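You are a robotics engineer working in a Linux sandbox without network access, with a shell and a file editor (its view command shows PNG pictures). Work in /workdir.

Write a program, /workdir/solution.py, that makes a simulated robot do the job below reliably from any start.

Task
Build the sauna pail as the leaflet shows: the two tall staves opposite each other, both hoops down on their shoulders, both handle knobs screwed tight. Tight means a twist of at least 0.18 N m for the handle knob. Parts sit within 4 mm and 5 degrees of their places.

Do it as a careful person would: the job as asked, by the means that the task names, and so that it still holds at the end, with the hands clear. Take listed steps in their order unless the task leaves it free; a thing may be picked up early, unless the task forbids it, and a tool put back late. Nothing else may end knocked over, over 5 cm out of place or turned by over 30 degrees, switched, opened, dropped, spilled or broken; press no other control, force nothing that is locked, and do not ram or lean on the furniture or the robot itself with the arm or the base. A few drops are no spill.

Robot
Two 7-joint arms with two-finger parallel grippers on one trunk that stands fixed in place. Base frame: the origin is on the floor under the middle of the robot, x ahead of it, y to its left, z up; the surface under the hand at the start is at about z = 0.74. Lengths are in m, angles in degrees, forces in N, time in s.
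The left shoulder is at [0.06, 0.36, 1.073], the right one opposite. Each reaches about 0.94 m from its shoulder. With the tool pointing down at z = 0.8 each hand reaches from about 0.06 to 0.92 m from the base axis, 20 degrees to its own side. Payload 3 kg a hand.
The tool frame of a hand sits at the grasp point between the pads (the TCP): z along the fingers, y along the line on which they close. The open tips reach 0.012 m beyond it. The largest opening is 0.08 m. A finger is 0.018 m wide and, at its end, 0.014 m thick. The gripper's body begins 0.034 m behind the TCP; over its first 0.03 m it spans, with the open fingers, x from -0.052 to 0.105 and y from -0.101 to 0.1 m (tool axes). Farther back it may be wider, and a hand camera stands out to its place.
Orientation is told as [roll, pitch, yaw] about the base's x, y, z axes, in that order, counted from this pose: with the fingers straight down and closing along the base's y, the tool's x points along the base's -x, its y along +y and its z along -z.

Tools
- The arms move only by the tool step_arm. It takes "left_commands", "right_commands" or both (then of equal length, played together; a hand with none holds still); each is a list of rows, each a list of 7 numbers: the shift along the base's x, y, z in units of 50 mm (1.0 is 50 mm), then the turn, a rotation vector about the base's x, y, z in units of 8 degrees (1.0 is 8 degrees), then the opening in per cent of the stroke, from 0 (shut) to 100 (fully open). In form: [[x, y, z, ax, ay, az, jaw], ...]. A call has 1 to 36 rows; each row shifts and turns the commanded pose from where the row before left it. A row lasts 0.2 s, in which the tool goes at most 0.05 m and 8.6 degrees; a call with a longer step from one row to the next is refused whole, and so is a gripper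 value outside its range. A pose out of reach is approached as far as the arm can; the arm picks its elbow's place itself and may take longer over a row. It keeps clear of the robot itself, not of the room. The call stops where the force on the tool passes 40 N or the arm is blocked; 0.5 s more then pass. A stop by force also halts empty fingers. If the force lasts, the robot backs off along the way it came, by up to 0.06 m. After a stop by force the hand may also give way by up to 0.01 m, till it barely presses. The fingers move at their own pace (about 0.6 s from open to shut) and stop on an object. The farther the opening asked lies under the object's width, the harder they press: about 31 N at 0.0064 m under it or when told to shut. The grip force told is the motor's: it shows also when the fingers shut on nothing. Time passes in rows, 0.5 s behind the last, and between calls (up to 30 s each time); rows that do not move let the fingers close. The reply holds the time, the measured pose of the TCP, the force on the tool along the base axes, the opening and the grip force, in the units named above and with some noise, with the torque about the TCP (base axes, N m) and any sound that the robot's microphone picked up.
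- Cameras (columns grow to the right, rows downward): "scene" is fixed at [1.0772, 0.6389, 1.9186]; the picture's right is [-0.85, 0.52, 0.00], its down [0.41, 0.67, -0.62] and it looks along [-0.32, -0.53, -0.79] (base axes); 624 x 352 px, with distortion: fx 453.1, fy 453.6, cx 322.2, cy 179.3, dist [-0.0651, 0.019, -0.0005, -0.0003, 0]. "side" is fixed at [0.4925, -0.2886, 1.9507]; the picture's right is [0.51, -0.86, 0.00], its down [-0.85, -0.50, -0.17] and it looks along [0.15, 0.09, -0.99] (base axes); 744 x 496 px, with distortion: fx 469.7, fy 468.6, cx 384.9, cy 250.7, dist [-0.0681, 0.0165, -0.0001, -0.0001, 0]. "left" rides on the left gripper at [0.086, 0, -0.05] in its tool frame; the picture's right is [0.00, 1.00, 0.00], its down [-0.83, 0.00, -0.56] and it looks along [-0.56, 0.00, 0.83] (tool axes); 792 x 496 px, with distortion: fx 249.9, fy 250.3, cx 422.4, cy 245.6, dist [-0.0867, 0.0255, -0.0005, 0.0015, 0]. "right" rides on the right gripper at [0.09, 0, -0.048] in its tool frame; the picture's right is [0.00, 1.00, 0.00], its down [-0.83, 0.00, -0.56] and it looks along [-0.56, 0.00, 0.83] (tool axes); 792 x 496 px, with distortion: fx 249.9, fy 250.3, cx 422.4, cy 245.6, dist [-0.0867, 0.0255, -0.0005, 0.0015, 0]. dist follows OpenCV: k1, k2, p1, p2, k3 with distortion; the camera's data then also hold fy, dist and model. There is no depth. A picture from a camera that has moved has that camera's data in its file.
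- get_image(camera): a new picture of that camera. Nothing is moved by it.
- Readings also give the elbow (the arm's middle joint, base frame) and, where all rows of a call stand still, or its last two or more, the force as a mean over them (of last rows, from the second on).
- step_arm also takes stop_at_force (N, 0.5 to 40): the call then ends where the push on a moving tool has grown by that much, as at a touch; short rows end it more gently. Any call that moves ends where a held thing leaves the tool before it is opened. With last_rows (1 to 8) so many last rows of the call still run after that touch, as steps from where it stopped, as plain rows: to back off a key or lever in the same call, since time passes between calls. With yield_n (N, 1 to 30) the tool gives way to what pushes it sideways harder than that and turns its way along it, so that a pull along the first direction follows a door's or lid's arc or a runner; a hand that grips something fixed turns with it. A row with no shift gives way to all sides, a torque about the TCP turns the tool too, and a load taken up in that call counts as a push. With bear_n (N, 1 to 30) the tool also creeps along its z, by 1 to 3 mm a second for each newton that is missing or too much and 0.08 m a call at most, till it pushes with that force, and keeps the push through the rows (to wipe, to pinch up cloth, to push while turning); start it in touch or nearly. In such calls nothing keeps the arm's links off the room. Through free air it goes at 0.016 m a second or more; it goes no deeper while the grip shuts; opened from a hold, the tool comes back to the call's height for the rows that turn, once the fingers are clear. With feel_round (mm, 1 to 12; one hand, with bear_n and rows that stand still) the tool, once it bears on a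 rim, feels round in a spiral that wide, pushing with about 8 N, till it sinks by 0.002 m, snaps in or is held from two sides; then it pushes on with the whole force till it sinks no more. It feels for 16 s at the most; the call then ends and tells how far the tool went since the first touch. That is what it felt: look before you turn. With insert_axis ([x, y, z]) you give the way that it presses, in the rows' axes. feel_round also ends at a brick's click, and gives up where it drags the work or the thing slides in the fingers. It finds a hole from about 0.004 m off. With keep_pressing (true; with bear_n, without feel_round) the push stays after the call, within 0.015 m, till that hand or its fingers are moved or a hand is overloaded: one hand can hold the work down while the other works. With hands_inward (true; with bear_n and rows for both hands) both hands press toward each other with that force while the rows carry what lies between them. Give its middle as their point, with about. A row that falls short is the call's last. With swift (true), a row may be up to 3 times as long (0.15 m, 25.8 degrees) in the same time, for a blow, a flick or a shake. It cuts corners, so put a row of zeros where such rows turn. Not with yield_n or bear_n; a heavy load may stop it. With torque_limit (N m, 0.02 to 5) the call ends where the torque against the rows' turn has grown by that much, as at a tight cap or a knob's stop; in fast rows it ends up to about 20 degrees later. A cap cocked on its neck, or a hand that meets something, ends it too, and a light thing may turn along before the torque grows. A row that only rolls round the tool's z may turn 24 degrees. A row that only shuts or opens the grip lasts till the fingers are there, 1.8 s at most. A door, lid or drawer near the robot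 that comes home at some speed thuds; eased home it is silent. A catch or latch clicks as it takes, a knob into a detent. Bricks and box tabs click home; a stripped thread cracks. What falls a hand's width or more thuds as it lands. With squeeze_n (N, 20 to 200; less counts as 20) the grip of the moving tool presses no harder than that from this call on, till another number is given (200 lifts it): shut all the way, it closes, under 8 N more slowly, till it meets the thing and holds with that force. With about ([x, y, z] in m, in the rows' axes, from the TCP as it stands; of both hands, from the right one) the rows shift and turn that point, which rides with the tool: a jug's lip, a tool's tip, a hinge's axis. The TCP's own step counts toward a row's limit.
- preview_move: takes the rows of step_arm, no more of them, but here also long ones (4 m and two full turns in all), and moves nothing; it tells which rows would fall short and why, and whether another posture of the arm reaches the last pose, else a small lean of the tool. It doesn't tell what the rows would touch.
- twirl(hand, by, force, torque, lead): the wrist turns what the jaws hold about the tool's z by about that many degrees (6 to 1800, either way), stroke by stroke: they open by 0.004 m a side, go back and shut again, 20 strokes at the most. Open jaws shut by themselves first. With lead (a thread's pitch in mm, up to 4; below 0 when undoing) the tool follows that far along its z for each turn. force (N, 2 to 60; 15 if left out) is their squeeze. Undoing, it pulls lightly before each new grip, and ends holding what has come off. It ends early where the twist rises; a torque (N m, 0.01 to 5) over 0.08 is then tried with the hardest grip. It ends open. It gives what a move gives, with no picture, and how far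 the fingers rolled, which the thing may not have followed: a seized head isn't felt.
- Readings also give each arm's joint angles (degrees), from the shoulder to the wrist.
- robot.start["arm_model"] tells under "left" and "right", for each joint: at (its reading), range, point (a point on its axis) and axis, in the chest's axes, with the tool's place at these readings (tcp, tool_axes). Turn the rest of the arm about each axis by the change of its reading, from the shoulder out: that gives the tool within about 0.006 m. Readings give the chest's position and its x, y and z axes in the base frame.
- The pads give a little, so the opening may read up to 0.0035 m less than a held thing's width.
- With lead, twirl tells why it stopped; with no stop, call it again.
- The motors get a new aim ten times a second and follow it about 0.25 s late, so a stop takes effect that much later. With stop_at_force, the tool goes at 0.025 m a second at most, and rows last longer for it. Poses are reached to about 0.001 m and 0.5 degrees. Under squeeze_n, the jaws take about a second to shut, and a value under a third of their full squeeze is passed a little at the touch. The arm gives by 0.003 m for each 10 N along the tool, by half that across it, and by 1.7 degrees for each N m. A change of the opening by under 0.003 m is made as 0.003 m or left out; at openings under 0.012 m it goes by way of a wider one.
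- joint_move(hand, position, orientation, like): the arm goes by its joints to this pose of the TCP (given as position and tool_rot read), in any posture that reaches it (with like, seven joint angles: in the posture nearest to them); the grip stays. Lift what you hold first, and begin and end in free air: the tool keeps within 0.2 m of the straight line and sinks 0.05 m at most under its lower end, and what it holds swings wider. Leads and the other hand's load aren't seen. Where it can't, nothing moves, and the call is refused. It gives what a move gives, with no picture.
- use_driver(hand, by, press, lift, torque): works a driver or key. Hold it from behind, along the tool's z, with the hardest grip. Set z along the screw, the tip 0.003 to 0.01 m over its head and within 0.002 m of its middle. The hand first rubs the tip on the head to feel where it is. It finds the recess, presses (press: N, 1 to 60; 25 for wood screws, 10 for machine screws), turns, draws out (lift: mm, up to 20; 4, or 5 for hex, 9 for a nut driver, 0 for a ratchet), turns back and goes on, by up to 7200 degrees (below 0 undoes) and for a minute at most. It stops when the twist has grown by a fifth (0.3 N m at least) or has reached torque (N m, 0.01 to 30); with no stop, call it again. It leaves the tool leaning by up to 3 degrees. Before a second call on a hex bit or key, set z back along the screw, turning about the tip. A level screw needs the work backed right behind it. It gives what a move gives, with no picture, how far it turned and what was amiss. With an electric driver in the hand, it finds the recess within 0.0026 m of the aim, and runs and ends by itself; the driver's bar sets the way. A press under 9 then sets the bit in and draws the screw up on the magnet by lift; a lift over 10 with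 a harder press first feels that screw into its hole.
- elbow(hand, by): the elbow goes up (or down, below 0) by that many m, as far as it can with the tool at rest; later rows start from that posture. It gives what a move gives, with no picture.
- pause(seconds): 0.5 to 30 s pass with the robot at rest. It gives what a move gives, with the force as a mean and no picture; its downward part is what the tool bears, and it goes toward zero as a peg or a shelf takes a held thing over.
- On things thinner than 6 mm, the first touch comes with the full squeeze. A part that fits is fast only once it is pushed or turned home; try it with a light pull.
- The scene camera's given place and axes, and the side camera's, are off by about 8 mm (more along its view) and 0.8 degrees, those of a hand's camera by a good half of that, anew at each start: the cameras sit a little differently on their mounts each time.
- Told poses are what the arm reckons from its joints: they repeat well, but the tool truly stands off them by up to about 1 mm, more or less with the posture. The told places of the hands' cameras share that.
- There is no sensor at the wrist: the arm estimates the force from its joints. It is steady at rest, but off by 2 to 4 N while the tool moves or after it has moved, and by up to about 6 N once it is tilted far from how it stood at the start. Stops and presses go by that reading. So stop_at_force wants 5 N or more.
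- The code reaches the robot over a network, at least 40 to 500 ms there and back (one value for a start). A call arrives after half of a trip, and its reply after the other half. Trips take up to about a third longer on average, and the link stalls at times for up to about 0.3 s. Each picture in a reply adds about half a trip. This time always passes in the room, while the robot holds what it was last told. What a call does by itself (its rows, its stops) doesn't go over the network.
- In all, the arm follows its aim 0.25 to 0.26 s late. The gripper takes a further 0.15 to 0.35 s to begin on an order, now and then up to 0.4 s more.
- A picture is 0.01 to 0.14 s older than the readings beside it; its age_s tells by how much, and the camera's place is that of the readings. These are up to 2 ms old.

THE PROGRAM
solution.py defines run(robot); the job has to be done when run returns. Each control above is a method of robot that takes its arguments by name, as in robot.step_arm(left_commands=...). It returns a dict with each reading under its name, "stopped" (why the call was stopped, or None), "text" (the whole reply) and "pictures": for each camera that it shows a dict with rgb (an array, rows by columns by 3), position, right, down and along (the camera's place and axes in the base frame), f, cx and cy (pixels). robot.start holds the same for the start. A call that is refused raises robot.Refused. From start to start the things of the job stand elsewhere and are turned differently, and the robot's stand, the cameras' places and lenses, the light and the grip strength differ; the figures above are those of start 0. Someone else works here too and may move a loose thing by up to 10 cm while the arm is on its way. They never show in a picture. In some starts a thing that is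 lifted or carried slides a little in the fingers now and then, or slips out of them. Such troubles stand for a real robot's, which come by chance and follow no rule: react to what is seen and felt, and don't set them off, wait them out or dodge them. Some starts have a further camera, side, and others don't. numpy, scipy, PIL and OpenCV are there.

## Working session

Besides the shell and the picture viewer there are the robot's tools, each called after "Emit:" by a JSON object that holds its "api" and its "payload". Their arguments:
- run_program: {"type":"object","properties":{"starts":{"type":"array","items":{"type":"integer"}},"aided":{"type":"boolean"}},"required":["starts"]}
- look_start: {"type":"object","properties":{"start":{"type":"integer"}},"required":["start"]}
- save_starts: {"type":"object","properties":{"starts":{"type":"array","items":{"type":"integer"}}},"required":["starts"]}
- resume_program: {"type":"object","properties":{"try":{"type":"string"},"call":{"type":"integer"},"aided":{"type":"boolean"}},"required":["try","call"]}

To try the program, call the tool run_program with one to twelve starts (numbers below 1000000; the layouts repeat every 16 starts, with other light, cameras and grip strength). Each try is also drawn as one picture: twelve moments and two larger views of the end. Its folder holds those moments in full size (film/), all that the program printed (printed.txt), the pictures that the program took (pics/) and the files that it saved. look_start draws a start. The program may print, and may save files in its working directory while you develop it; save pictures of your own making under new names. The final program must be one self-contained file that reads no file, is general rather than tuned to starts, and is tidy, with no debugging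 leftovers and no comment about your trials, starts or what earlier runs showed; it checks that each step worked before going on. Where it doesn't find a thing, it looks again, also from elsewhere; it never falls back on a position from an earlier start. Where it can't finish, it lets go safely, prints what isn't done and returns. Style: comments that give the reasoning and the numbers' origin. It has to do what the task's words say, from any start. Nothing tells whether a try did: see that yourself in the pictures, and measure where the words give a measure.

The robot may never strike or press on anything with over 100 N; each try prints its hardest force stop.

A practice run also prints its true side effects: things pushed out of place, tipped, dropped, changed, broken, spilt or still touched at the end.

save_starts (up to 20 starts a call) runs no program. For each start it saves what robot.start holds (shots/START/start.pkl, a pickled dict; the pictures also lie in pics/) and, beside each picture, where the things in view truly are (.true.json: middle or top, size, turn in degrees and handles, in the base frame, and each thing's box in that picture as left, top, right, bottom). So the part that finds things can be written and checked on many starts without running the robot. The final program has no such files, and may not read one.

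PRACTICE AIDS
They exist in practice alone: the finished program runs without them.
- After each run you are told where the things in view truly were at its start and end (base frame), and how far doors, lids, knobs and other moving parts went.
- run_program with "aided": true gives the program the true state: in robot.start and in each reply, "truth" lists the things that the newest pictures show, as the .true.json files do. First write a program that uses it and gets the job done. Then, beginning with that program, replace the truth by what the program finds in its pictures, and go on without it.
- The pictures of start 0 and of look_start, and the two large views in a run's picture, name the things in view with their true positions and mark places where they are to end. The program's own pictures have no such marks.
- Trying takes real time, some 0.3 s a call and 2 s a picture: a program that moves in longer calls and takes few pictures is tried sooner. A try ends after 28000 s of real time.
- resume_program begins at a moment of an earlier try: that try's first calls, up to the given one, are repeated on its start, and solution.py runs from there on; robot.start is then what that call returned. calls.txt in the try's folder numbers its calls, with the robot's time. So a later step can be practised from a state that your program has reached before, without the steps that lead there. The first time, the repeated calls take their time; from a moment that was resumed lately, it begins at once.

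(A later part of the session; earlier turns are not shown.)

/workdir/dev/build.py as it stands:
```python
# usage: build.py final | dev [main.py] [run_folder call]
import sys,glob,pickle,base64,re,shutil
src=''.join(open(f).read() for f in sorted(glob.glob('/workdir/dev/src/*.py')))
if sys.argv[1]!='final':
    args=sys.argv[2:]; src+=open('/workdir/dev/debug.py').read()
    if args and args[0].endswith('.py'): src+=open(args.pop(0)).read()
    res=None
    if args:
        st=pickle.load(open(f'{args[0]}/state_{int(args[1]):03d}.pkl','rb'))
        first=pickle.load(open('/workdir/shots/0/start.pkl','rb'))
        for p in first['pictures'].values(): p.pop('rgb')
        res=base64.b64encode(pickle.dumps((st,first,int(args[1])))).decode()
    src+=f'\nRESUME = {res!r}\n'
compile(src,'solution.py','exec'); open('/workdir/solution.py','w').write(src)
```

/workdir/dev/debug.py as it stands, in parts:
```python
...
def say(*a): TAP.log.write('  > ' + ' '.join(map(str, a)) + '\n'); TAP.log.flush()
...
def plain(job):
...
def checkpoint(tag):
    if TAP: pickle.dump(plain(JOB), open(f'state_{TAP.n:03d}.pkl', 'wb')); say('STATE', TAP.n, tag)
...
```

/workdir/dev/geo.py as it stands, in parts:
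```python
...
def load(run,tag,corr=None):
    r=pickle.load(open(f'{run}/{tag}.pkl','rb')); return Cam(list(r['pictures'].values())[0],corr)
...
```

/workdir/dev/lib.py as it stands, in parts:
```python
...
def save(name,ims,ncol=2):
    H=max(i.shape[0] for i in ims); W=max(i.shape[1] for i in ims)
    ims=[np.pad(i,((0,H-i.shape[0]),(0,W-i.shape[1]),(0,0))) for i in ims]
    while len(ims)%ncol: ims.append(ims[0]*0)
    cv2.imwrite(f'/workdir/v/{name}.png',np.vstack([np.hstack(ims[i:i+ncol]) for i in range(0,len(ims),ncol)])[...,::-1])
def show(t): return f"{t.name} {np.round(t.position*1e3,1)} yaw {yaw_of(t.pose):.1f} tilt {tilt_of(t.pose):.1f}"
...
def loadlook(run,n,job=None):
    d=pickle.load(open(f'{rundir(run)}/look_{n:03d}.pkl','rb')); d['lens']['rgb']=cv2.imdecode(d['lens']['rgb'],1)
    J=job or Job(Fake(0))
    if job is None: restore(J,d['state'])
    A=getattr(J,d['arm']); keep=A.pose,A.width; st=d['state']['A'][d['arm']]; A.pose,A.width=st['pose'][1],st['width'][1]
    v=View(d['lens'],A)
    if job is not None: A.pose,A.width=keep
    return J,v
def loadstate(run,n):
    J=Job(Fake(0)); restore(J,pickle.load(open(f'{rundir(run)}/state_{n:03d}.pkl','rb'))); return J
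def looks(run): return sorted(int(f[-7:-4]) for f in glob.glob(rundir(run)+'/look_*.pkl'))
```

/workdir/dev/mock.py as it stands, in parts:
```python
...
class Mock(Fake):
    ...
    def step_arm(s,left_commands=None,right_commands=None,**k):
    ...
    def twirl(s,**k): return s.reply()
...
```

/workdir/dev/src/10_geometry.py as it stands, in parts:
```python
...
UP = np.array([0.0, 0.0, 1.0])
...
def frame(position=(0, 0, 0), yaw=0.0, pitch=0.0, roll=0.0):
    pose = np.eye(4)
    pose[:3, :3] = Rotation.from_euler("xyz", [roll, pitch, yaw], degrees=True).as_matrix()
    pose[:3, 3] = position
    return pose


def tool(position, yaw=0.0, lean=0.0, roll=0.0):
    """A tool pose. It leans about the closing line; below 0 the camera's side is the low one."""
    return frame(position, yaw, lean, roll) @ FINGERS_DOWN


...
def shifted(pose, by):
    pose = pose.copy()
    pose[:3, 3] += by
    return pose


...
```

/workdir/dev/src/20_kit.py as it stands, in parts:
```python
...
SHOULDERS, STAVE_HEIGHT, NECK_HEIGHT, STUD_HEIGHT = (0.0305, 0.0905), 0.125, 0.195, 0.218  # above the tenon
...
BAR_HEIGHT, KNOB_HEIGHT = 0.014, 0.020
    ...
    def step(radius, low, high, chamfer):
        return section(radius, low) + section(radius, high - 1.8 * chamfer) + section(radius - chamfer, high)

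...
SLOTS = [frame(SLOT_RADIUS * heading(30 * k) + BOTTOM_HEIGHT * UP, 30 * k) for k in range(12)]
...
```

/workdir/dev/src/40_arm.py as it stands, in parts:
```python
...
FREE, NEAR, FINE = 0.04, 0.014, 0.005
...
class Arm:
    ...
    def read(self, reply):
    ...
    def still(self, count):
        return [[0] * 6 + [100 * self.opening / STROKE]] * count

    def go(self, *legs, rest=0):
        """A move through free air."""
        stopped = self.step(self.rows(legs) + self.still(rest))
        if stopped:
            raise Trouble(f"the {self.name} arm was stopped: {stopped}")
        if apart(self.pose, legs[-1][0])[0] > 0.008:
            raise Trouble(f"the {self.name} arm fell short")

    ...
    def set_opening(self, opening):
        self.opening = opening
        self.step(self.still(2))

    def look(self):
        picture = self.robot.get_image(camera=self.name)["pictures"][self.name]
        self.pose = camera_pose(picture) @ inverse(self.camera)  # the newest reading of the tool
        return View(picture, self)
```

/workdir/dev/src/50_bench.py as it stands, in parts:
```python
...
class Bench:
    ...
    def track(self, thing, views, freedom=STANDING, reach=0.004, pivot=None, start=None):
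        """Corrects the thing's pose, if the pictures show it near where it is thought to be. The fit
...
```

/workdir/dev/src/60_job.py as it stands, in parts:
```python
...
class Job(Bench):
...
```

```bash
cd /workdir && sed -e "s/right joints allow a turn about the tool's z of: \[[-0-9., ]*\]\( | \)\?//g" runs/017_start4/log.txt | grep -v -e '^ *$' -e get_image | sed 's/ posture.*//' | cut -c1-420; python - <<'E'
exec(open('/workdir/dev/lib.py').read())
ims=[]
for n in looks(17)[1:]:
    J,v=loadlook(17,n); im=v.lens['rgb'][::-1,::-1][40:280,240:500]; ims.append(cv2.resize(im,None,fx=2.2,fy=2.2,interpolation=cv2.INTER_CUBIC))
    print(n,[t for t in pickle.load(open(f'runs/017_start4/look_{n}.pkl','rb'))['truth'] or [] if 'knob' in str(t)])
save('a',ims,3)
E
```

```text
#261 t=675.2 step_arm right rows=5 {} p=[0.6641, -0.2398, 1.0088] r=[0.6, 0.3, -162.9] F=[-0.2, 0.9, 0.0] M=[-0.23, -0.19, 0.11] w=0.0298 g=21.4 q=[-11, 16, 24, 108, -8, 57, -180] stop=None
  > arrived [-1.3  1.1  0.7] [-0.2  0.   0. ]
  > track knob ok 0.90 n=29 moved [0.5 0.  1.1] [ 0.2  0.4 -0. ] -> knob [ 664.8 -239.4  994.9] yaw -162.9 tilt 0.7
#263 t=677.6 step_arm right rows=8 {'stop_at_force': 8} p=[0.6658, -0.239, 0.9984] r=[0.4, 0.4, -162.9] F=[-0.6, 0.7, 0.6] M=[-0.07, -0.2, 0.06] w=0.0295 g=20.7 q=[-11, 17, 24, 109, -9, 56, -180] stop=stopped in row 8 (right hand): the force on the tool changed by as much as was asked; the commanded pose now lies on the row's line, as far along as the tool got
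    stopped in row 8 (right hand): the force on the tool changed by as much as was asked; the commanded pose now lies on the row's line, as far along as the tool got
  > track knob ok 0.80 n=28 moved [-0.1  0.1  0. ] [-0.1 -0.1  0. ] -> knob [ 666.7 -238.9  984.3] yaw -162.9 tilt 0.5
  > gap [1.1 0.3 1.8] [-0.   0.2  0. ]
  > STATE 264 touched
#265 t=697.1 twirl right rows=0 {'by': 360, 'force': 15, 'torque': 0.25, 'lead': 1.0} p=[0.6642, -0.2398, 0.998] r=[-0.3, -0.2, 17.1] F=[-0.3, 0.4, -0.1] M=[-0.09, -0.15, 0.11] w=0.0456 g=0.1 q=[7, 16, 4, 109, -2, 55, -5] stop=None
    fingers rolled: 360.0 | strokes: 3
#267 t=725.8 twirl right rows=0 {'by': 360, 'force': 15, 'torque': 0.25, 'lead': 1.0} p=[0.6642, -0.2406, 0.9968] r=[-0.3, 0.3, 16.8] F=[-1.0, 0.2, -0.5] M=[-0.11, -0.29, 0.06] w=0.0456 g=0.1 q=[7, 16, 5, 109, -2, 56, -4] stop=None
    fingers rolled: 360.0 | strokes: 4
#269 t=754.2 twirl right rows=0 {'by': 360, 'force': 15, 'torque': 0.25, 'lead': 1.0} p=[0.6636, -0.2407, 0.9953] r=[-0.6, 0.3, 16.8] F=[0.7, -0.4, -0.8] M=[-0.01, -0.15, 0.07] w=0.0461 g=0.0 q=[7, 16, 5, 109, -2, 56, -4] stop=None
    fingers rolled: 360.0 | strokes: 4
#271 t=756.2 step_arm right rows=6 {} p=[0.6636, -0.2407, 1.0259] r=[-0.6, 0.3, 16.8] F=[-0.9, 0.6, 0.0] M=[-0.09, -0.32, -0.02] w=0.0501 g=0.0 q=[7, 14, 5, 107, -2, 59, -4] stop=None
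  > STATE 272 end
264 []
266 []
268 []
270 []
272 []
```

View /workdir/v/a.png

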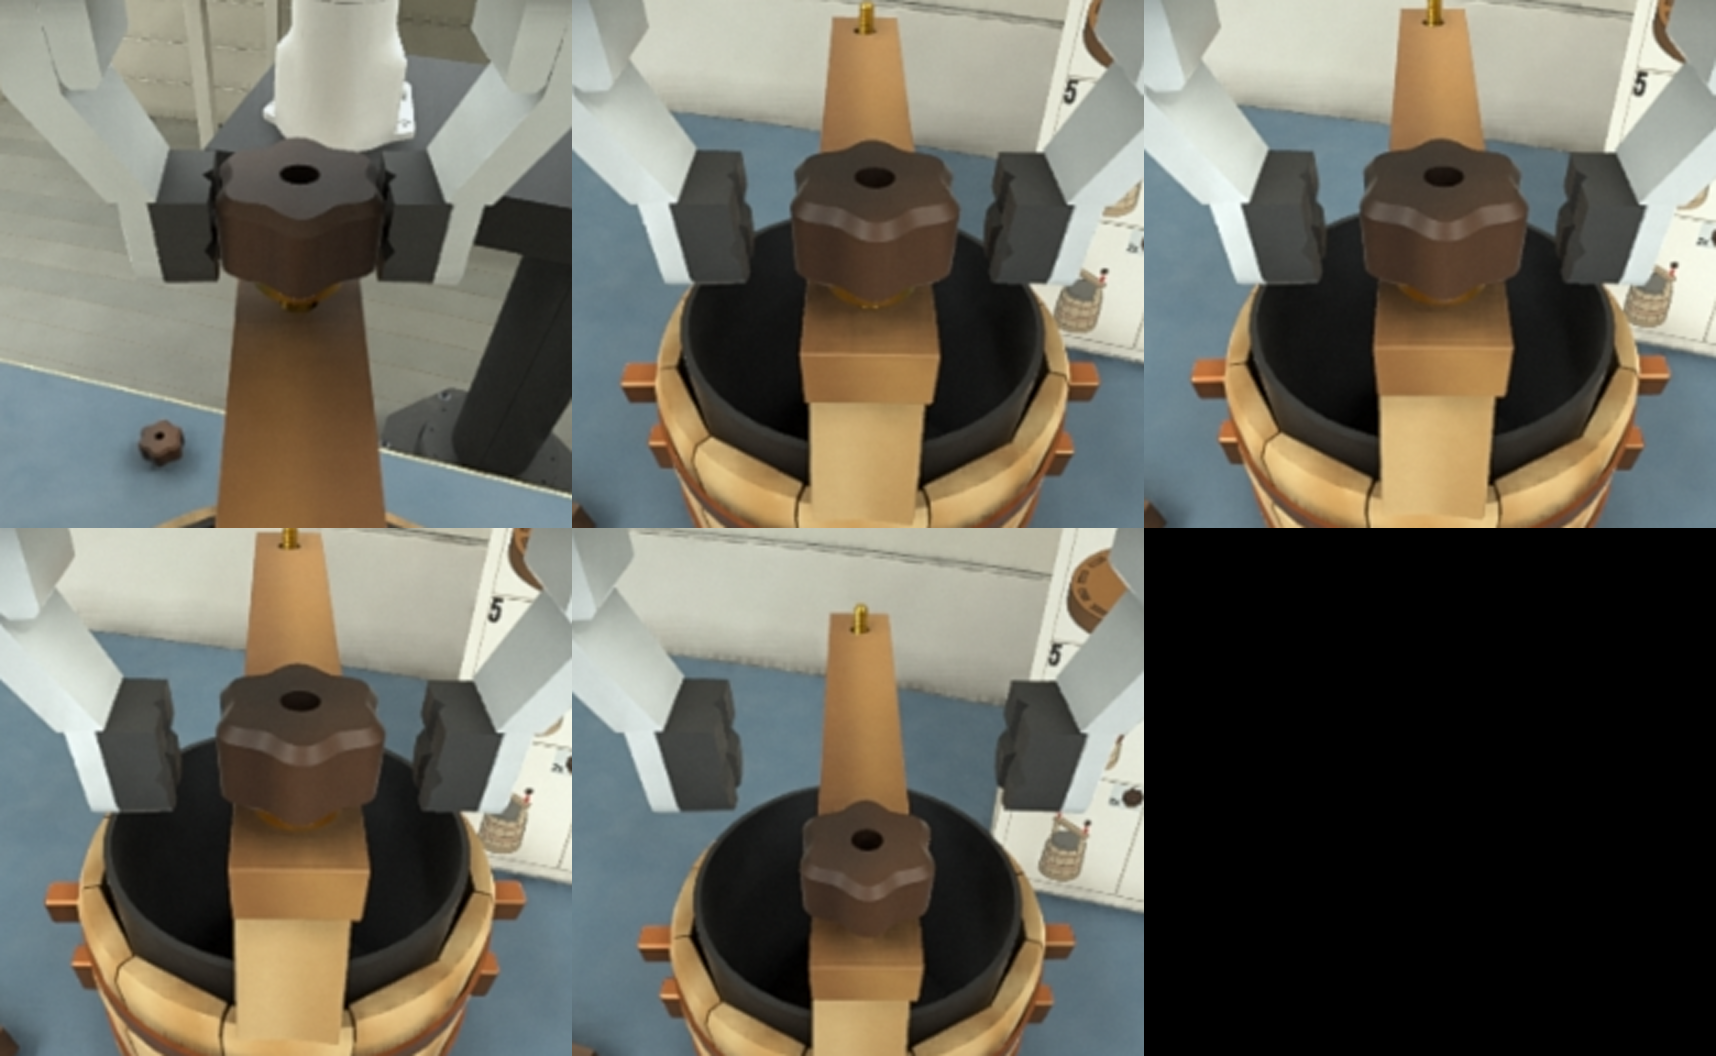

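```bash
cd /workdir && cat > dev/m7.py <<'E'
def MAIN(robot):
    J = Job(robot); R = J.right
    R.go((shifted(R.pose, -0.031 * UP), NEAR), rest=1)
    for k in range(2):
        r = R.read(robot.twirl(hand='right', by=1800, force=15, torque=0.25, lead=1.0)); R.look()
        say({k: v for k, v in r.items() if not k.startswith(('left', 'right', 'chest', 'text', 'pictures', 'truth'))})
    checkpoint('tight')
    R.set_opening(0.0)
    for k in range(8):
        R.step([[0, 0, 0, 0, 0, -0.2, 0]] + R.still(3))
    R.look()
    R.set_opening(0.05); R.look()
E
python dev/build.py dev dev/m7.py runs/017_start4 272
```

```text
(no output)
```

Emit:
{"api": "resume_program", "payload": {"try": "017_start4", "call": 272, "aided": true}}

```text
start 4: the program ran to its end; ended at 860 s after 17 calls; force stops 0; side effects: none; picture: runs/018_start4/film.png
truly, at the start (base frame, m): pail bottom middle [0.782, -0.209, 0.754], turned -74.0 degrees; tall handle stave middle [0.664, 0.233, 0.866], turned 89.0 degrees; short stave middle [0.595, -0.032, 0.819], turned 89.0 degrees; short stave middle [0.596, 0.021, 0.819], turned 89.0 degrees; short stave middle [0.596, 0.074, 0.819], turned 89.0 degrees; short stave middle [0.597, 0.127, 0.819], turned 89.0 degrees; short stave middle [0.598, 0.18, 0.819], turned 89.0 degrees; tall handle stave middle [0.664, 0.18, 0.866], turned 89.0 degrees; short stave middle [0.598, 0.233, 0.819], turned 89.0 degrees; short stave middle [0.661, -0.032, 0.819], turned 89.0 degrees; short stave middle [0.662, 0.021, 0.819], turned 89.0 degrees; short stave middle [0.662, 0.074, 0.819], turned 89.0 degrees; short stave middle [0.663, 0.127, 0.819], turned 89.0 degrees; wide hoop middle [0.808, 0.086, 0.752], turned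 -95.0 degrees; narrow hoop middle [0.825, -0.454, 0.747], turned -91.0 degrees; pail liner middle [0.619, -0.553, 0.809], turned -85.0 degrees
truly, at the end (base frame, m): pail bottom middle [0.744, -0.221, 0.754], turned -78.0 degrees; tall handle stave middle [0.826, -0.203, 0.867], turned -78.0 degrees; short stave middle [0.664, -0.195, 0.82], turned 73.0 degrees; short stave middle [0.806, -0.164, 0.82], turned -48.0 degrees; short stave middle [0.687, -0.159, 0.82], turned 42.0 degrees; short stave middle [0.726, -0.139, 0.82], turned 12.0 degrees; short stave middle [0.769, -0.141, 0.82], turned -18.0 degrees; tall handle stave middle [0.662, -0.239, 0.867], turned 100.0 degrees; short stave middle [0.682, -0.278, 0.82], turned 132.0 degrees; short stave middle [0.824, -0.246, 0.82], turned -107.0 degrees; short stave middle [0.801, -0.283, 0.82], turned -137.0 degrees; short stave middle [0.762, -0.304, 0.82], turned -168.0 degrees; short stave middle [0.718, -0.301, 0.82], turned 162.0 degrees; wide hoop middle [0.744, -0.222, 0.81], turned -78.0 degrees; narrow hoop middle [0.744, -0.222, 0.865], turned -77.0 degrees; pail liner middle [0.743, -0.221, 0.837], turned -41.0 degrees
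calls 289 clock 859.5 cpu 1
```

```bash
cd /workdir; sed -e "s/right joints allow a turn about the tool's z of: \[[-0-9., ]*\]\( | \)\?//g" runs/018_start4/log.txt | grep -v -e '^ *$' -e get_image | sed 's/ posture.*//; s/ q=\[[^]]*\]//' | cut -c1-420; python - <<'E'
exec(open('/workdir/dev/lib.py').read())
ims=[]
for n in looks(18):
    J,v=loadlook(18,n); im=v.lens['rgb'][::-1,::-1][40:280,240:500]; ims.append(cv2.resize(im,None,fx=1.8,fy=1.8,interpolation=cv2.INTER_CUBIC))
save('a',ims,4)
E
```

```text
#273 t=758.1 step_arm right rows=6 {} p=[0.6635, -0.2408, 0.9951] r=[-0.6, 0.3, 16.8] F=[0.6, 0.5, -0.1] M=[-0.13, -0.09, 0.05] w=0.0501 g=0.1 stop=None
#274 t=821.7 twirl right rows=0 {'by': 1800, 'force': 15, 'torque': 0.25, 'lead': 1.0} p=[0.6659, -0.2402, 0.9923] r=[-0.1, -0.3, -93.6] F=[-0.8, 0.9, 0.6] M=[-0.18, -0.31, 0.05] w=0.047 g=0.1 stop=None
    fingers rolled: 1010.0 | strokes: 7
  > {'stopped': None, 'clock': 821.7, 'fingers rolled': 1010.0, 'strokes': 7}
#276 t=845.5 twirl right rows=0 {'by': 1800, 'force': 15, 'torque': 0.25, 'lead': 1.0} p=[0.6657, -0.2397, 0.9926] r=[0.0, 0.8, 43.2] F=[-0.5, -0.1, -0.3] M=[-0.11, -0.3, 0.16] w=0.0468 g=0.1 stop=the twist at the wrist rose to the torque asked for
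    fingers rolled: 87.0 | strokes: 3 | stopped: the twist at the wrist rose to the torque asked for
  > {'stopped': 'the twist at the wrist rose to the torque asked for', 'clock': 845.5, 'fingers rolled': 87.0, 'strokes': 3}
  > STATE 277 tight
#278 t=847.0 step_arm right rows=2 {} p=[0.6655, -0.2396, 0.9925] r=[0.0, 0.8, 43.2] F=[-1.0, 0.1, -0.3] M=[-0.12, -0.32, 0.15] w=0.0288 g=21.2 stop=None
#279 t=848.4 step_arm right rows=4 {} p=[0.6654, -0.2395, 0.9925] r=[0.0, 0.8, 41.9] F=[-1.5, 1.1, -0.2] M=[-0.19, -0.31, 0.29] w=0.0288 g=21.3 stop=None
#280 t=849.7 step_arm right rows=4 {} p=[0.6655, -0.2395, 0.9925] r=[0.0, 0.9, 40.6] F=[-0.9, 1.0, 0.1] M=[-0.18, -0.36, 0.36] w=0.0288 g=21.1 stop=None
#281 t=851.1 step_arm right rows=4 {} p=[0.6657, -0.2394, 0.9925] r=[0.1, 0.9, 39.2] F=[-0.7, 0.9, -0.1] M=[-0.15, -0.24, 0.4] w=0.0288 g=21.2 stop=None
#282 t=852.5 step_arm right rows=4 {} p=[0.666, -0.2396, 0.9926] r=[0.2, 1.0, 37.4] F=[-1.8, 0.5, 1.2] M=[0.01, -0.14, 0.38] w=0.0288 g=20.7 stop=None
#283 t=853.9 step_arm right rows=4 {} p=[0.6658, -0.2393, 0.9925] r=[-0.2, 0.7, 35.8] F=[-0.8, 1.0, 1.0] M=[0.0, -0.19, 0.37] w=0.029 g=21.1 stop=None
#284 t=855.2 step_arm right rows=4 {} p=[0.6657, -0.2392, 0.9925] r=[-0.2, 0.8, 34.2] F=[-1.8, 1.4, -0.5] M=[-0.03, -0.31, 0.32] w=0.0291 g=20.8 stop=None
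#285 t=856.6 step_arm right rows=4 {} p=[0.6658, -0.2393, 0.9925] r=[-0.1, 0.8, 32.3] F=[-1.9, 0.7, 0.5] M=[0.01, -0.24, 0.28] w=0.0293 g=20.9 stop=None
#286 t=858.0 step_arm right rows=4 {} p=[0.6658, -0.2394, 0.9925] r=[0.1, 0.9, 30.9] F=[-1.4, 0.3, -0.2] M=[0.03, -0.26, 0.34] w=0.0293 g=21.0 stop=None
#288 t=859.5 step_arm right rows=2 {} p=[0.6658, -0.2393, 0.9926] r=[0.1, 0.9, 30.4] F=[-0.7, 0.3, 0.5] M=[-0.1, -0.26, 0.13] w=0.0503 g=0.0 stop=None
  > STATE 289 end
```

View /workdir/v/a.png

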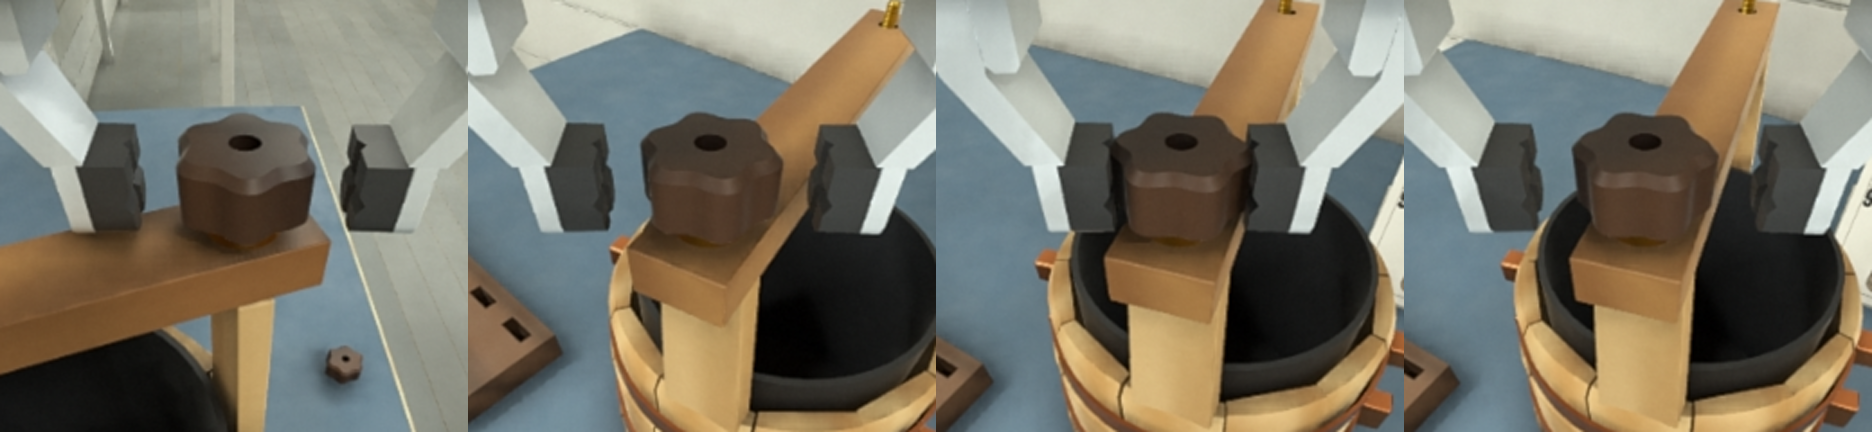

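```bash
cd /workdir && cat > dev/m7.py <<'E'
def MAIN(robot):
    J = Job(robot); R = J.right
    def yaw():
        J.track(J.pail, [R.look()])
    for k in range(3):
        r = R.read(robot.twirl(hand='right', by=720, force=15, torque=0.1, lead=1.0)); yaw()
        if r['stopped']: break
    for k in range(3):
        R.set_opening(0.0)
        R.step(R.still(4), bear_n=15)
        R.step([[0, 0, 0, 0, 0, -0.2, 0]] * 25, bear_n=15, torque_limit=0.32)
        R.set_opening(0.045); yaw()
    checkpoint('tight')
    R.set_opening(0.0)
    R.step(R.still(4), bear_n=15)
    for k in range(12):
        R.step([[0, 0, 0, 0, 0, 0.25, 0]] + R.still(3), bear_n=15)
    R.set_opening(0.05); yaw()
E
python - <<'E'
import pickle
exec(open('/workdir/dev/lib.py').read())
for n in (275,277,287):
    J,v=loadlook(18,n); R=J.right; t=R.held; J.things.remove(t); J.track(J.pail,[v],reach=.008); print(n,show(J.pail))
# state for call 273: knob released
J=loadstate(17,272); R=J.right; t=R.held; R.held=None; t.parent=J.pail; t.local=SLOTS[6]@frame((NECK_HEIGHT+BAR_HEIGHT)*UP); R.pose=tool([0.6635,-0.2408,0.9951],16.8,.3,-.6)
st=plain(J); pickle.dump(st,open('runs/018_start4/state_273.pkl','wb'))
E
python dev/build.py dev dev/m7.py runs/018_start4 273
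```

```text
275 pail [ 742.7 -216.2  740.3] yaw 17.1 tilt 0.2
277 pail [ 744.2 -220.2  740.5] yaw 13.0 tilt 0.1
287 pail [ 744.5 -220.5  740.3] yaw 12.4 tilt 0.1
```

Emit:
{"api": "resume_program", "payload": {"try": "018_start4", "call": 273}}

```text
start 4: the program ran to its end; ended at 900 s after 35 calls; force stops 0; side effects: none; picture: runs/019_start4/film.png
truly, at the start (base frame, m): pail bottom middle [0.782, -0.209, 0.754], turned -74.0 degrees; tall handle stave middle [0.664, 0.233, 0.866], turned 89.0 degrees; short stave middle [0.595, -0.032, 0.819], turned 89.0 degrees; short stave middle [0.596, 0.021, 0.819], turned 89.0 degrees; short stave middle [0.596, 0.074, 0.819], turned 89.0 degrees; short stave middle [0.597, 0.127, 0.819], turned 89.0 degrees; short stave middle [0.598, 0.18, 0.819], turned 89.0 degrees; tall handle stave middle [0.664, 0.18, 0.866], turned 89.0 degrees; short stave middle [0.598, 0.233, 0.819], turned 89.0 degrees; short stave middle [0.661, -0.032, 0.819], turned 89.0 degrees; short stave middle [0.662, 0.021, 0.819], turned 89.0 degrees; short stave middle [0.662, 0.074, 0.819], turned 89.0 degrees; short stave middle [0.663, 0.127, 0.819], turned 89.0 degrees; wide hoop middle [0.808, 0.086, 0.752], turned -95.0 degrees; narrow hoop middle [0.825, -0.454, 0.747], turned -91.0 degrees; pail liner middle [0.619, -0.553, 0.809], turned -85.0 degrees
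truly, at the end (base frame, m): pail bottom middle [0.743, -0.218, 0.754], turned -74.0 degrees; tall handle stave middle [0.824, -0.193, 0.867], turned -74.0 degrees; short stave middle [0.662, -0.198, 0.82], turned 77.0 degrees; short stave middle [0.801, -0.157, 0.82], turned -44.0 degrees; short stave middle [0.682, -0.159, 0.82], turned 46.0 degrees; short stave middle [0.72, -0.137, 0.82], turned 16.0 degrees; short stave middle [0.763, -0.136, 0.82], turned -14.0 degrees; tall handle stave middle [0.662, -0.242, 0.867], turned 105.0 degrees; short stave middle [0.685, -0.279, 0.82], turned 136.0 degrees; short stave middle [0.825, -0.237, 0.82], turned -103.0 degrees; short stave middle [0.804, -0.275, 0.82], turned -133.0 degrees; short stave middle [0.767, -0.298, 0.82], turned -163.0 degrees; short stave middle [0.723, -0.299, 0.82], turned 166.0 degrees; wide hoop middle [0.744, -0.218, 0.81], turned -74.0 degrees; narrow hoop middle [0.743, -0.218, 0.865], turned -73.0 degrees; pail liner middle [0.742, -0.217, 0.837], turned -37.0 degrees
calls 308 clock 899.9 cpu 4
```

```bash
cd /workdir; sed -e "s/right joints allow a turn about the tool's z of: \[[-0-9., ]*\]\( | \)\?//g" runs/019_start4/log.txt | grep -v -e '^ *$' -e get_image -e '^ *stopped' | sed 's/ posture.*//; s/ q=\[[^]]*\]//; s/step_arm right //; s/stop=None//; s/; the commanded.*//' | cut -c1-270
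```

```text
#274 t=815.9 twirl right rows=0 {'by': 720, 'force': 15, 'torque': 0.1, 'lead': 1.0} p=[0.6655, -0.2397, 0.9932] r=[-0.1, 0.7, 16.5] F=[-0.7, -0.2, 0.0] M=[-0.1, -0.17, 0.12] w=0.047 g=0.1 
    fingers rolled: 720.0 | strokes: 6
  > track pail ok 0.92 n=299 moved [-0.8  0.1  0.8] [0.2 0.2 0.5] -> pail [ 742.5 -217.1  741.1] yaw 16.9 tilt 0.1
#276 t=856.1 twirl right rows=0 {'by': 720, 'force': 15, 'torque': 0.1, 'lead': 1.0} p=[0.6657, -0.2401, 0.9928] r=[1.3, 1.2, 76.2] F=[-1.0, -0.1, 0.0] M=[-0.06, -0.34, 0.04] w=0.0466 g=0.1 stop=the twist at the wrist rose to the torque asked for
    fingers rolled: 360.0 | strokes: 5 | stopped: the twist at the wrist rose to the torque asked for
  > track pail ok 0.91 n=335 moved [ 0.3  0.  -0.2] [ 0.  -0.1 -0.3] -> pail [ 742.8 -216.9  740.9] yaw 16.6 tilt 0.1
#278 t=858.6 rows=2 {} p=[0.6657, -0.2401, 0.9929] r=[1.2, 1.2, 76.2] F=[-1.0, 0.0, 0.0] M=[-0.07, -0.34, 0.04] w=0.0295 g=20.9 
#279 t=860.0 rows=4 {'bear_n': 15} p=[0.6662, -0.24, 0.9921] r=[0.9, 1.1, 76.2] F=[-6.1, -1.5, 14.9] M=[-0.03, -0.43, 0.01] w=0.0297 g=21.2 
#280 t=862.1 rows=25 {'bear_n': 15, 'torque_limit': 0.32} p=[0.6657, -0.24, 0.9922] r=[1.3, 1.0, 70.6] F=[-2.9, 0.0, 0.9] M=[-0.25, -0.36, 0.16] w=0.0294 g=21.1 stop=stopped in row 4 (right hand): the torque grew by the amount asked
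#281 t=863.5 rows=2 {} p=[0.6671, -0.2395, 0.9916] r=[1.3, 1.0, 70.7] F=[-1.2, 0.7, 0.4] M=[-0.2, -0.36, 0.14] w=0.0454 g=0.0 
  > track pail ok 0.92 n=320 moved [ 0.1 -0.2 -0.1] [-0.  -0.  -0.1] -> pail [ 743.  -217.1  740.8] yaw 16.5 tilt 0.1
#283 t=866.0 rows=2 {} p=[0.6666, -0.2396, 0.9915] r=[1.2, 1.0, 70.7] F=[-1.9, 0.5, 0.2] M=[-0.19, -0.37, 0.13] w=0.0298 g=20.9 
#284 t=867.4 rows=4 {'bear_n': 15} p=[0.6669, -0.2395, 0.9914] r=[1.0, 1.0, 70.6] F=[-4.0, 0.8, 14.2] M=[-0.2, -0.25, 0.1] w=0.0298 g=21.4 
#285 t=870.3 rows=25 {'bear_n': 15, 'torque_limit': 0.32} p=[0.6665, -0.2402, 0.9907] r=[0.5, 0.7, 58.6] F=[-1.8, 0.6, 1.7] M=[-0.11, -0.22, 0.02] w=0.0291 g=19.2 stop=stopped in row 9 (right hand): the torque grew by the amount asked
#286 t=871.6 rows=2 {} p=[0.667, -0.2398, 0.9902] r=[0.5, 0.7, 58.7] F=[-1.2, 0.4, 1.4] M=[-0.01, -0.31, 0.1] w=0.0451 g=0.1 
  > track pail ok 0.94 n=310 moved [ 0.6 -0.1 -0.2] [0.1 0.1 0. ] -> pail [ 743.6 -217.   740.7] yaw 16.5 tilt 0.1
#288 t=873.9 rows=2 {} p=[0.667, -0.2399, 0.9907] r=[0.4, 0.7, 58.7] F=[-1.3, 0.4, 3.1] M=[-0.05, -0.16, 0.12] w=0.0291 g=21.0 
#289 t=875.3 rows=4 {'bear_n': 15} p=[0.6674, -0.2392, 0.9908] r=[0.3, 0.6, 58.6] F=[-4.6, -0.5, 15.5] M=[-0.22, -0.23, 0.12] w=0.0291 g=20.9 
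#290 t=876.9 rows=25 {'bear_n': 15, 'torque_limit': 0.32} p=[0.6671, -0.2392, 0.9908] r=[0.3, 0.6, 54.9] F=[-1.5, 1.1, 0.5] M=[-0.22, -0.15, 0.17] w=0.0291 g=21.2 stop=stopped in row 4 (right hand): the torque grew by the amount asked
#291 t=878.0 rows=2 {} p=[0.6682, -0.2396, 0.9906] r=[0.3, 0.6, 54.9] F=[-0.6, 0.0, -0.8] M=[-0.1, -0.18, 0.12] w=0.0451 g=0.0 
  > track pail ok 0.91 n=313 moved [-0.2  0.4 -0.3] [ 0.  0. -0.] -> pail [ 743.3 -216.7  740.4] yaw 16.5 tilt 0.1
  > STATE 292 tight
#293 t=880.0 rows=2 {} p=[0.668, -0.2396, 0.9908] r=[0.3, 0.6, 54.9] F=[-1.6, 0.0, -0.1] M=[-0.07, -0.19, 0.14] w=0.0291 g=21.3 
#294 t=881.4 rows=4 {'bear_n': 15} p=[0.6683, -0.2392, 0.9905] r=[0.0, 0.5, 54.8] F=[-5.6, -0.8, 15.8] M=[-0.12, -0.07, 0.11] w=0.0291 g=20.7 
#295 t=882.8 rows=4 {'bear_n': 15} p=[0.6685, -0.2393, 0.9905] r=[0.1, 0.3, 56.5] F=[-4.9, -2.1, 15.0] M=[-0.04, -0.19, -0.04] w=0.0291 g=20.5 
#296 t=884.1 rows=4 {'bear_n': 15} p=[0.6683, -0.2394, 0.9905] r=[0.0, 0.2, 58.6] F=[-4.4, 0.5, 15.9] M=[-0.11, -0.05, -0.04] w=0.0291 g=20.9 
#297 t=885.5 rows=4 {'bear_n': 15} p=[0.6687, -0.2393, 0.9905] r=[0.1, 0.5, 60.8] F=[-5.6, -0.4, 16.4] M=[-0.04, -0.26, -0.02] w=0.0291 g=21.0 
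#298 t=886.9 rows=4 {'bear_n': 15} p=[0.6686, -0.2395, 0.9905] r=[0.1, 0.3, 62.5] F=[-5.4, -1.0, 15.2] M=[-0.14, -0.31, -0.07] w=0.0291 g=20.9 
#299 t=888.3 rows=4 {'bear_n': 15} p=[0.6685, -0.2394, 0.9905] r=[0.0, 0.3, 64.8] F=[-4.4, -0.2, 14.1] M=[-0.13, -0.34, -0.07] w=0.0291 g=21.3 
#300 t=889.6 rows=4 {'bear_n': 15} p=[0.6685, -0.2389, 0.9904] r=[0.0, 0.4, 66.6] F=[-3.3, -0.8, 16.3] M=[-0.05, -0.29, -0.09] w=0.0291 g=21.0 
#301 t=891.0 rows=4 {'bear_n': 15} p=[0.6683, -0.239, 0.9904] r=[-0.1, 0.4, 68.6] F=[-2.5, -0.4, 14.0] M=[0.05, -0.31, -0.04] w=0.0291 g=20.8 
#302 t=892.4 rows=4 {'bear_n': 15} p=[0.6688, -0.2387, 0.9903] r=[-0.1, 0.5, 71.0] F=[-5.0, -0.1, 14.9] M=[0.08, -0.33, 0.0] w=0.0291 g=20.8 
#303 t=893.8 rows=4 {'bear_n': 15} p=[0.6688, -0.239, 0.9903] r=[0.0, 0.5, 73.0] F=[-4.4, -0.6, 16.1] M=[0.02, -0.61, -0.01] w=0.0291 g=20.9 
#304 t=895.2 rows=4 {'bear_n': 15} p=[0.6687, -0.2392, 0.9903] r=[0.0, 0.3, 74.9] F=[-1.9, 1.6, 14.8] M=[-0.26, -0.37, -0.02] w=0.0291 g=21.2 
#305 t=896.5 rows=4 {'bear_n': 15} p=[0.6688, -0.2388, 0.9903] r=[-0.1, 0.5, 76.9] F=[-4.3, 0.8, 15.0] M=[0.04, -0.28, -0.05] w=0.0291 g=20.9 
#306 t=897.9 rows=4 {'bear_n': 15} p=[0.6688, -0.2389, 0.9903] r=[-0.1, 0.5, 79.0] F=[-2.4, 0.8, 14.3] M=[0.04, -0.35, 0.02] w=0.0291 g=20.8 
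#307 t=899.9 rows=2 {} p=[0.6687, -0.2391, 0.9903] r=[0.0, 0.5, 79.0] F=[-0.3, 0.9, -0.3] M=[-0.08, -0.3, 0.04] w=0.0501 g=0.1 
  > track pail ok 0.89 n=335 moved [ 0.6 -0.1  0.5] [ 0.  -0.1  0.4] -> pail [ 743.9 -216.7  740.9] yaw 16.8 tilt 0.0
  > STATE 308 end
```

```bash
cd /workdir && cat > dev/m7.py <<'E'
def MAIN(robot):
    J = Job(robot); R = J.right
    def yaw():
        J.track(J.pail, [R.look()])
    def sweep(sign, n):
        R.set_opening(0.0); out = []
        for k in range(n):
            r = R.read(robot.step_arm(right_commands=[[0, 0, 0, 0, 0, sign * 0.375 * (k > 1), 0]] + R.still(4), bear_n=20))
            out.append((r['right_tool_rot'][2], r['right_moment'][2]))
        say('SWEEP', out)
        R.set_opening(0.05); yaw()
    sweep(-1, 22); checkpoint('tight')
    sweep(1, 22)
E
python dev/build.py dev dev/m7.py runs/019_start4 292
```

```text
(no output)
```

Emit:
{"api": "resume_program", "payload": {"try": "019_start4", "call": 292}}

```text
start 4: the program ran to its end; ended at 956 s after 50 calls; force stops 0; side effects: pail knob1 is still touched; picture: runs/020_start4/film.png
truly, at the start (base frame, m): pail bottom middle [0.782, -0.209, 0.754], turned -74.0 degrees; tall handle stave middle [0.664, 0.233, 0.866], turned 89.0 degrees; short stave middle [0.595, -0.032, 0.819], turned 89.0 degrees; short stave middle [0.596, 0.021, 0.819], turned 89.0 degrees; short stave middle [0.596, 0.074, 0.819], turned 89.0 degrees; short stave middle [0.597, 0.127, 0.819], turned 89.0 degrees; short stave middle [0.598, 0.18, 0.819], turned 89.0 degrees; tall handle stave middle [0.664, 0.18, 0.866], turned 89.0 degrees; short stave middle [0.598, 0.233, 0.819], turned 89.0 degrees; short stave middle [0.661, -0.032, 0.819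], turned 89.0 degrees; short stave middle [0.662, 0.021, 0.819], turned 89.0 degrees; short stave middle [0.662, 0.074, 0.819], turned 89.0 degrees; short stave middle [0.663, 0.127, 0.819], turned 89.0 degrees; wide hoop middle [0.808, 0.086, 0.752], turned -95.0 degrees; narrow hoop middle [0.825, -0.454, 0.747], turned -91.0 degrees; pail liner middle [0.619, -0.553, 0.809], turned -85.0 degrees
truly, at the end (base frame, m): pail bottom middle [0.736, -0.19, 0.754], turned -53.0 degrees; tall handle stave middle [0.803, -0.139, 0.867], turned -53.0 degrees; short stave middle [0.652, -0.2, 0.82], turned 98.0 degrees; short stave middle [0.769, -0.113, 0.82], turned -23.0 degrees; short stave middle [0.658, -0.157, 0.82], turned 67.0 degrees; short stave middle [0.685, -0.123, 0.82], turned 37.0 degrees; short stave middle [0.725, -0.107, 0.82], turned 7.0 degrees; tall handle stave middle [0.669, -0.241, 0.867], turned 125.0 degrees; short stave middle [0.704, -0.268, 0.82], turned 158.0 degrees; short stave middle [0.819, -0.18, 0.82], turned -84.0 degrees; short stave middle [0.813, -0.223, 0.82], turned -114.0 degrees; short stave middle [0.787, -0.257, 0.82], turned -143.0 degrees; short stave middle [0.746, -0.273, 0.82], turned -172.0 degrees; wide hoop middle [0.736, -0.19, 0.81], turned -53.0 degrees; narrow hoop middle [0.737, -0.191, 0.865], turned -53.0 degrees; pail liner middle [0.735, -0.19, 0.837], turned -17.0 degrees
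calls 342 clock 955.4 cpu 2
```

```bash
cd /workdir && grep -e SWEEP -e track runs/020_start4/log.txt | cut -c1-600; grep -i -e sound -e crack runs/020_start4/log.txt | head -3 | cut -c1-300; grep '^#' runs/020_start4/log.txt | sed 's/ q=\[[^]]*\]//; s/step_arm right //; s/stop=None//' | awk 'NR%5==0' | cut -c1-200
```

```text
  > SWEEP [(54.8, 0.14), (54.9, 0.17), (52.4, 0.32), (49.4, 0.33), (46.7, 0.35), (43.8, 0.46), (40.2, 0.18), (37.3, 0.21), (34.2, 0.09), (31.4, 0.08), (28.3, 0.03), (25.2, 0.08), (22.1, 0.14), (19.4, 0.14), (16.6, 0.26), (13.6, 0.35), (10.5, 0.32), (7.4, 0.39), (4.4, 0.24), (1.6, 0.33), (-1.0, 0.52), (-4.1, 0.59)]
  > track pail ok 0.93 n=316 moved [ 1.5 -5.2  0.3] [-0.   0.  -5.1] -> pail [ 746.2 -221.3  740.8] yaw 11.4 tilt 0.1
  > SWEEP [(-4.0, 0.5), (-4.1, 0.46), (-1.9, 0.06), (0.8, -0.08), (3.4, -0.15), (7.3, 0.32), (9.9, 0.07), (12.5, -0.07), (15.2, -0.27), (18.0, -0.37), (20.9, -0.45), (24.2, -0.35), (26.8, -0.47), (30.1, -0.46), (32.9, -0.49), (36.2, -0.3), (39.0, -0.27), (42.1, -0.42), (44.9, -0.35), (47.9, -0.43), (51.0, -0.47), (54.1, -0.41)]
  > track pail FAILED 0.05 n=256 moved [0. 0. 0.] [0. 0. 0.] -> pail [ 746.2 -221.3  740.8] yaw 11.4 tilt 0.1
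#297 t=885.9 rows=5 {'bear_n': 20} p=[0.6685, -0.2387, 0.9903] r=[-0.1, 0.2, 49.4] F=[-6.3, 0.7, 19.8] M=[-0.1, -0.26, 0.33] w=0.0291 g=21.4 
#302 t=893.8 rows=5 {'bear_n': 20} p=[0.6698, -0.2379, 0.9897] r=[-0.1, -0.1, 34.2] F=[-2.3, 1.4, 20.5] M=[-0.03, -0.33, 0.09] w=0.0293 g=21.3 
#307 t=901.7 rows=5 {'bear_n': 20} p=[0.6699, -0.2384, 0.9896] r=[-0.1, 0.0, 19.4] F=[-2.4, 1.3, 21.3] M=[-0.05, -0.25, 0.14] w=0.0293 g=21.1 
#312 t=909.5 rows=5 {'bear_n': 20} p=[0.67, -0.2386, 0.9847] r=[0.3, -0.2, 4.4] F=[-2.3, 0.5, 19.9] M=[-0.28, -0.33, 0.24] w=0.0301 g=21.2 
#317 get_image {'camera': 'right'}
#322 t=925.2 rows=5 {'bear_n': 20} p=[0.6715, -0.2377, 0.9777] r=[0.3, 0.1, 0.8] F=[-2.4, 0.8, 20.8] M=[-0.07, -0.29, -0.08] w=0.0301 g=21.3 
#327 t=933.1 rows=5 {'bear_n': 20} p=[0.6713, -0.2366, 0.9695] r=[0.7, -0.1, 15.2] F=[-3.0, 2.0, 20.8] M=[0.15, -0.1, -0.27] w=0.0263 g=21.6 
#332 t=941.0 rows=5 {'bear_n': 20} p=[0.6725, -0.2375, 0.9693] r=[0.7, 0.1, 30.1] F=[2.0, 1.4, 19.8] M=[0.2, 0.11, -0.46] w=0.0274 g=20.6 
#337 t=948.9 rows=5 {'bear_n': 20} p=[0.6724, -0.2378, 0.9635] r=[0.4, -0.2, 44.9] F=[0.8, 1.8, 20.2] M=[0.02, 0.01, -0.35] w=0.0291 g=20.6 
#342 get_image {'camera': 'right'}
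```

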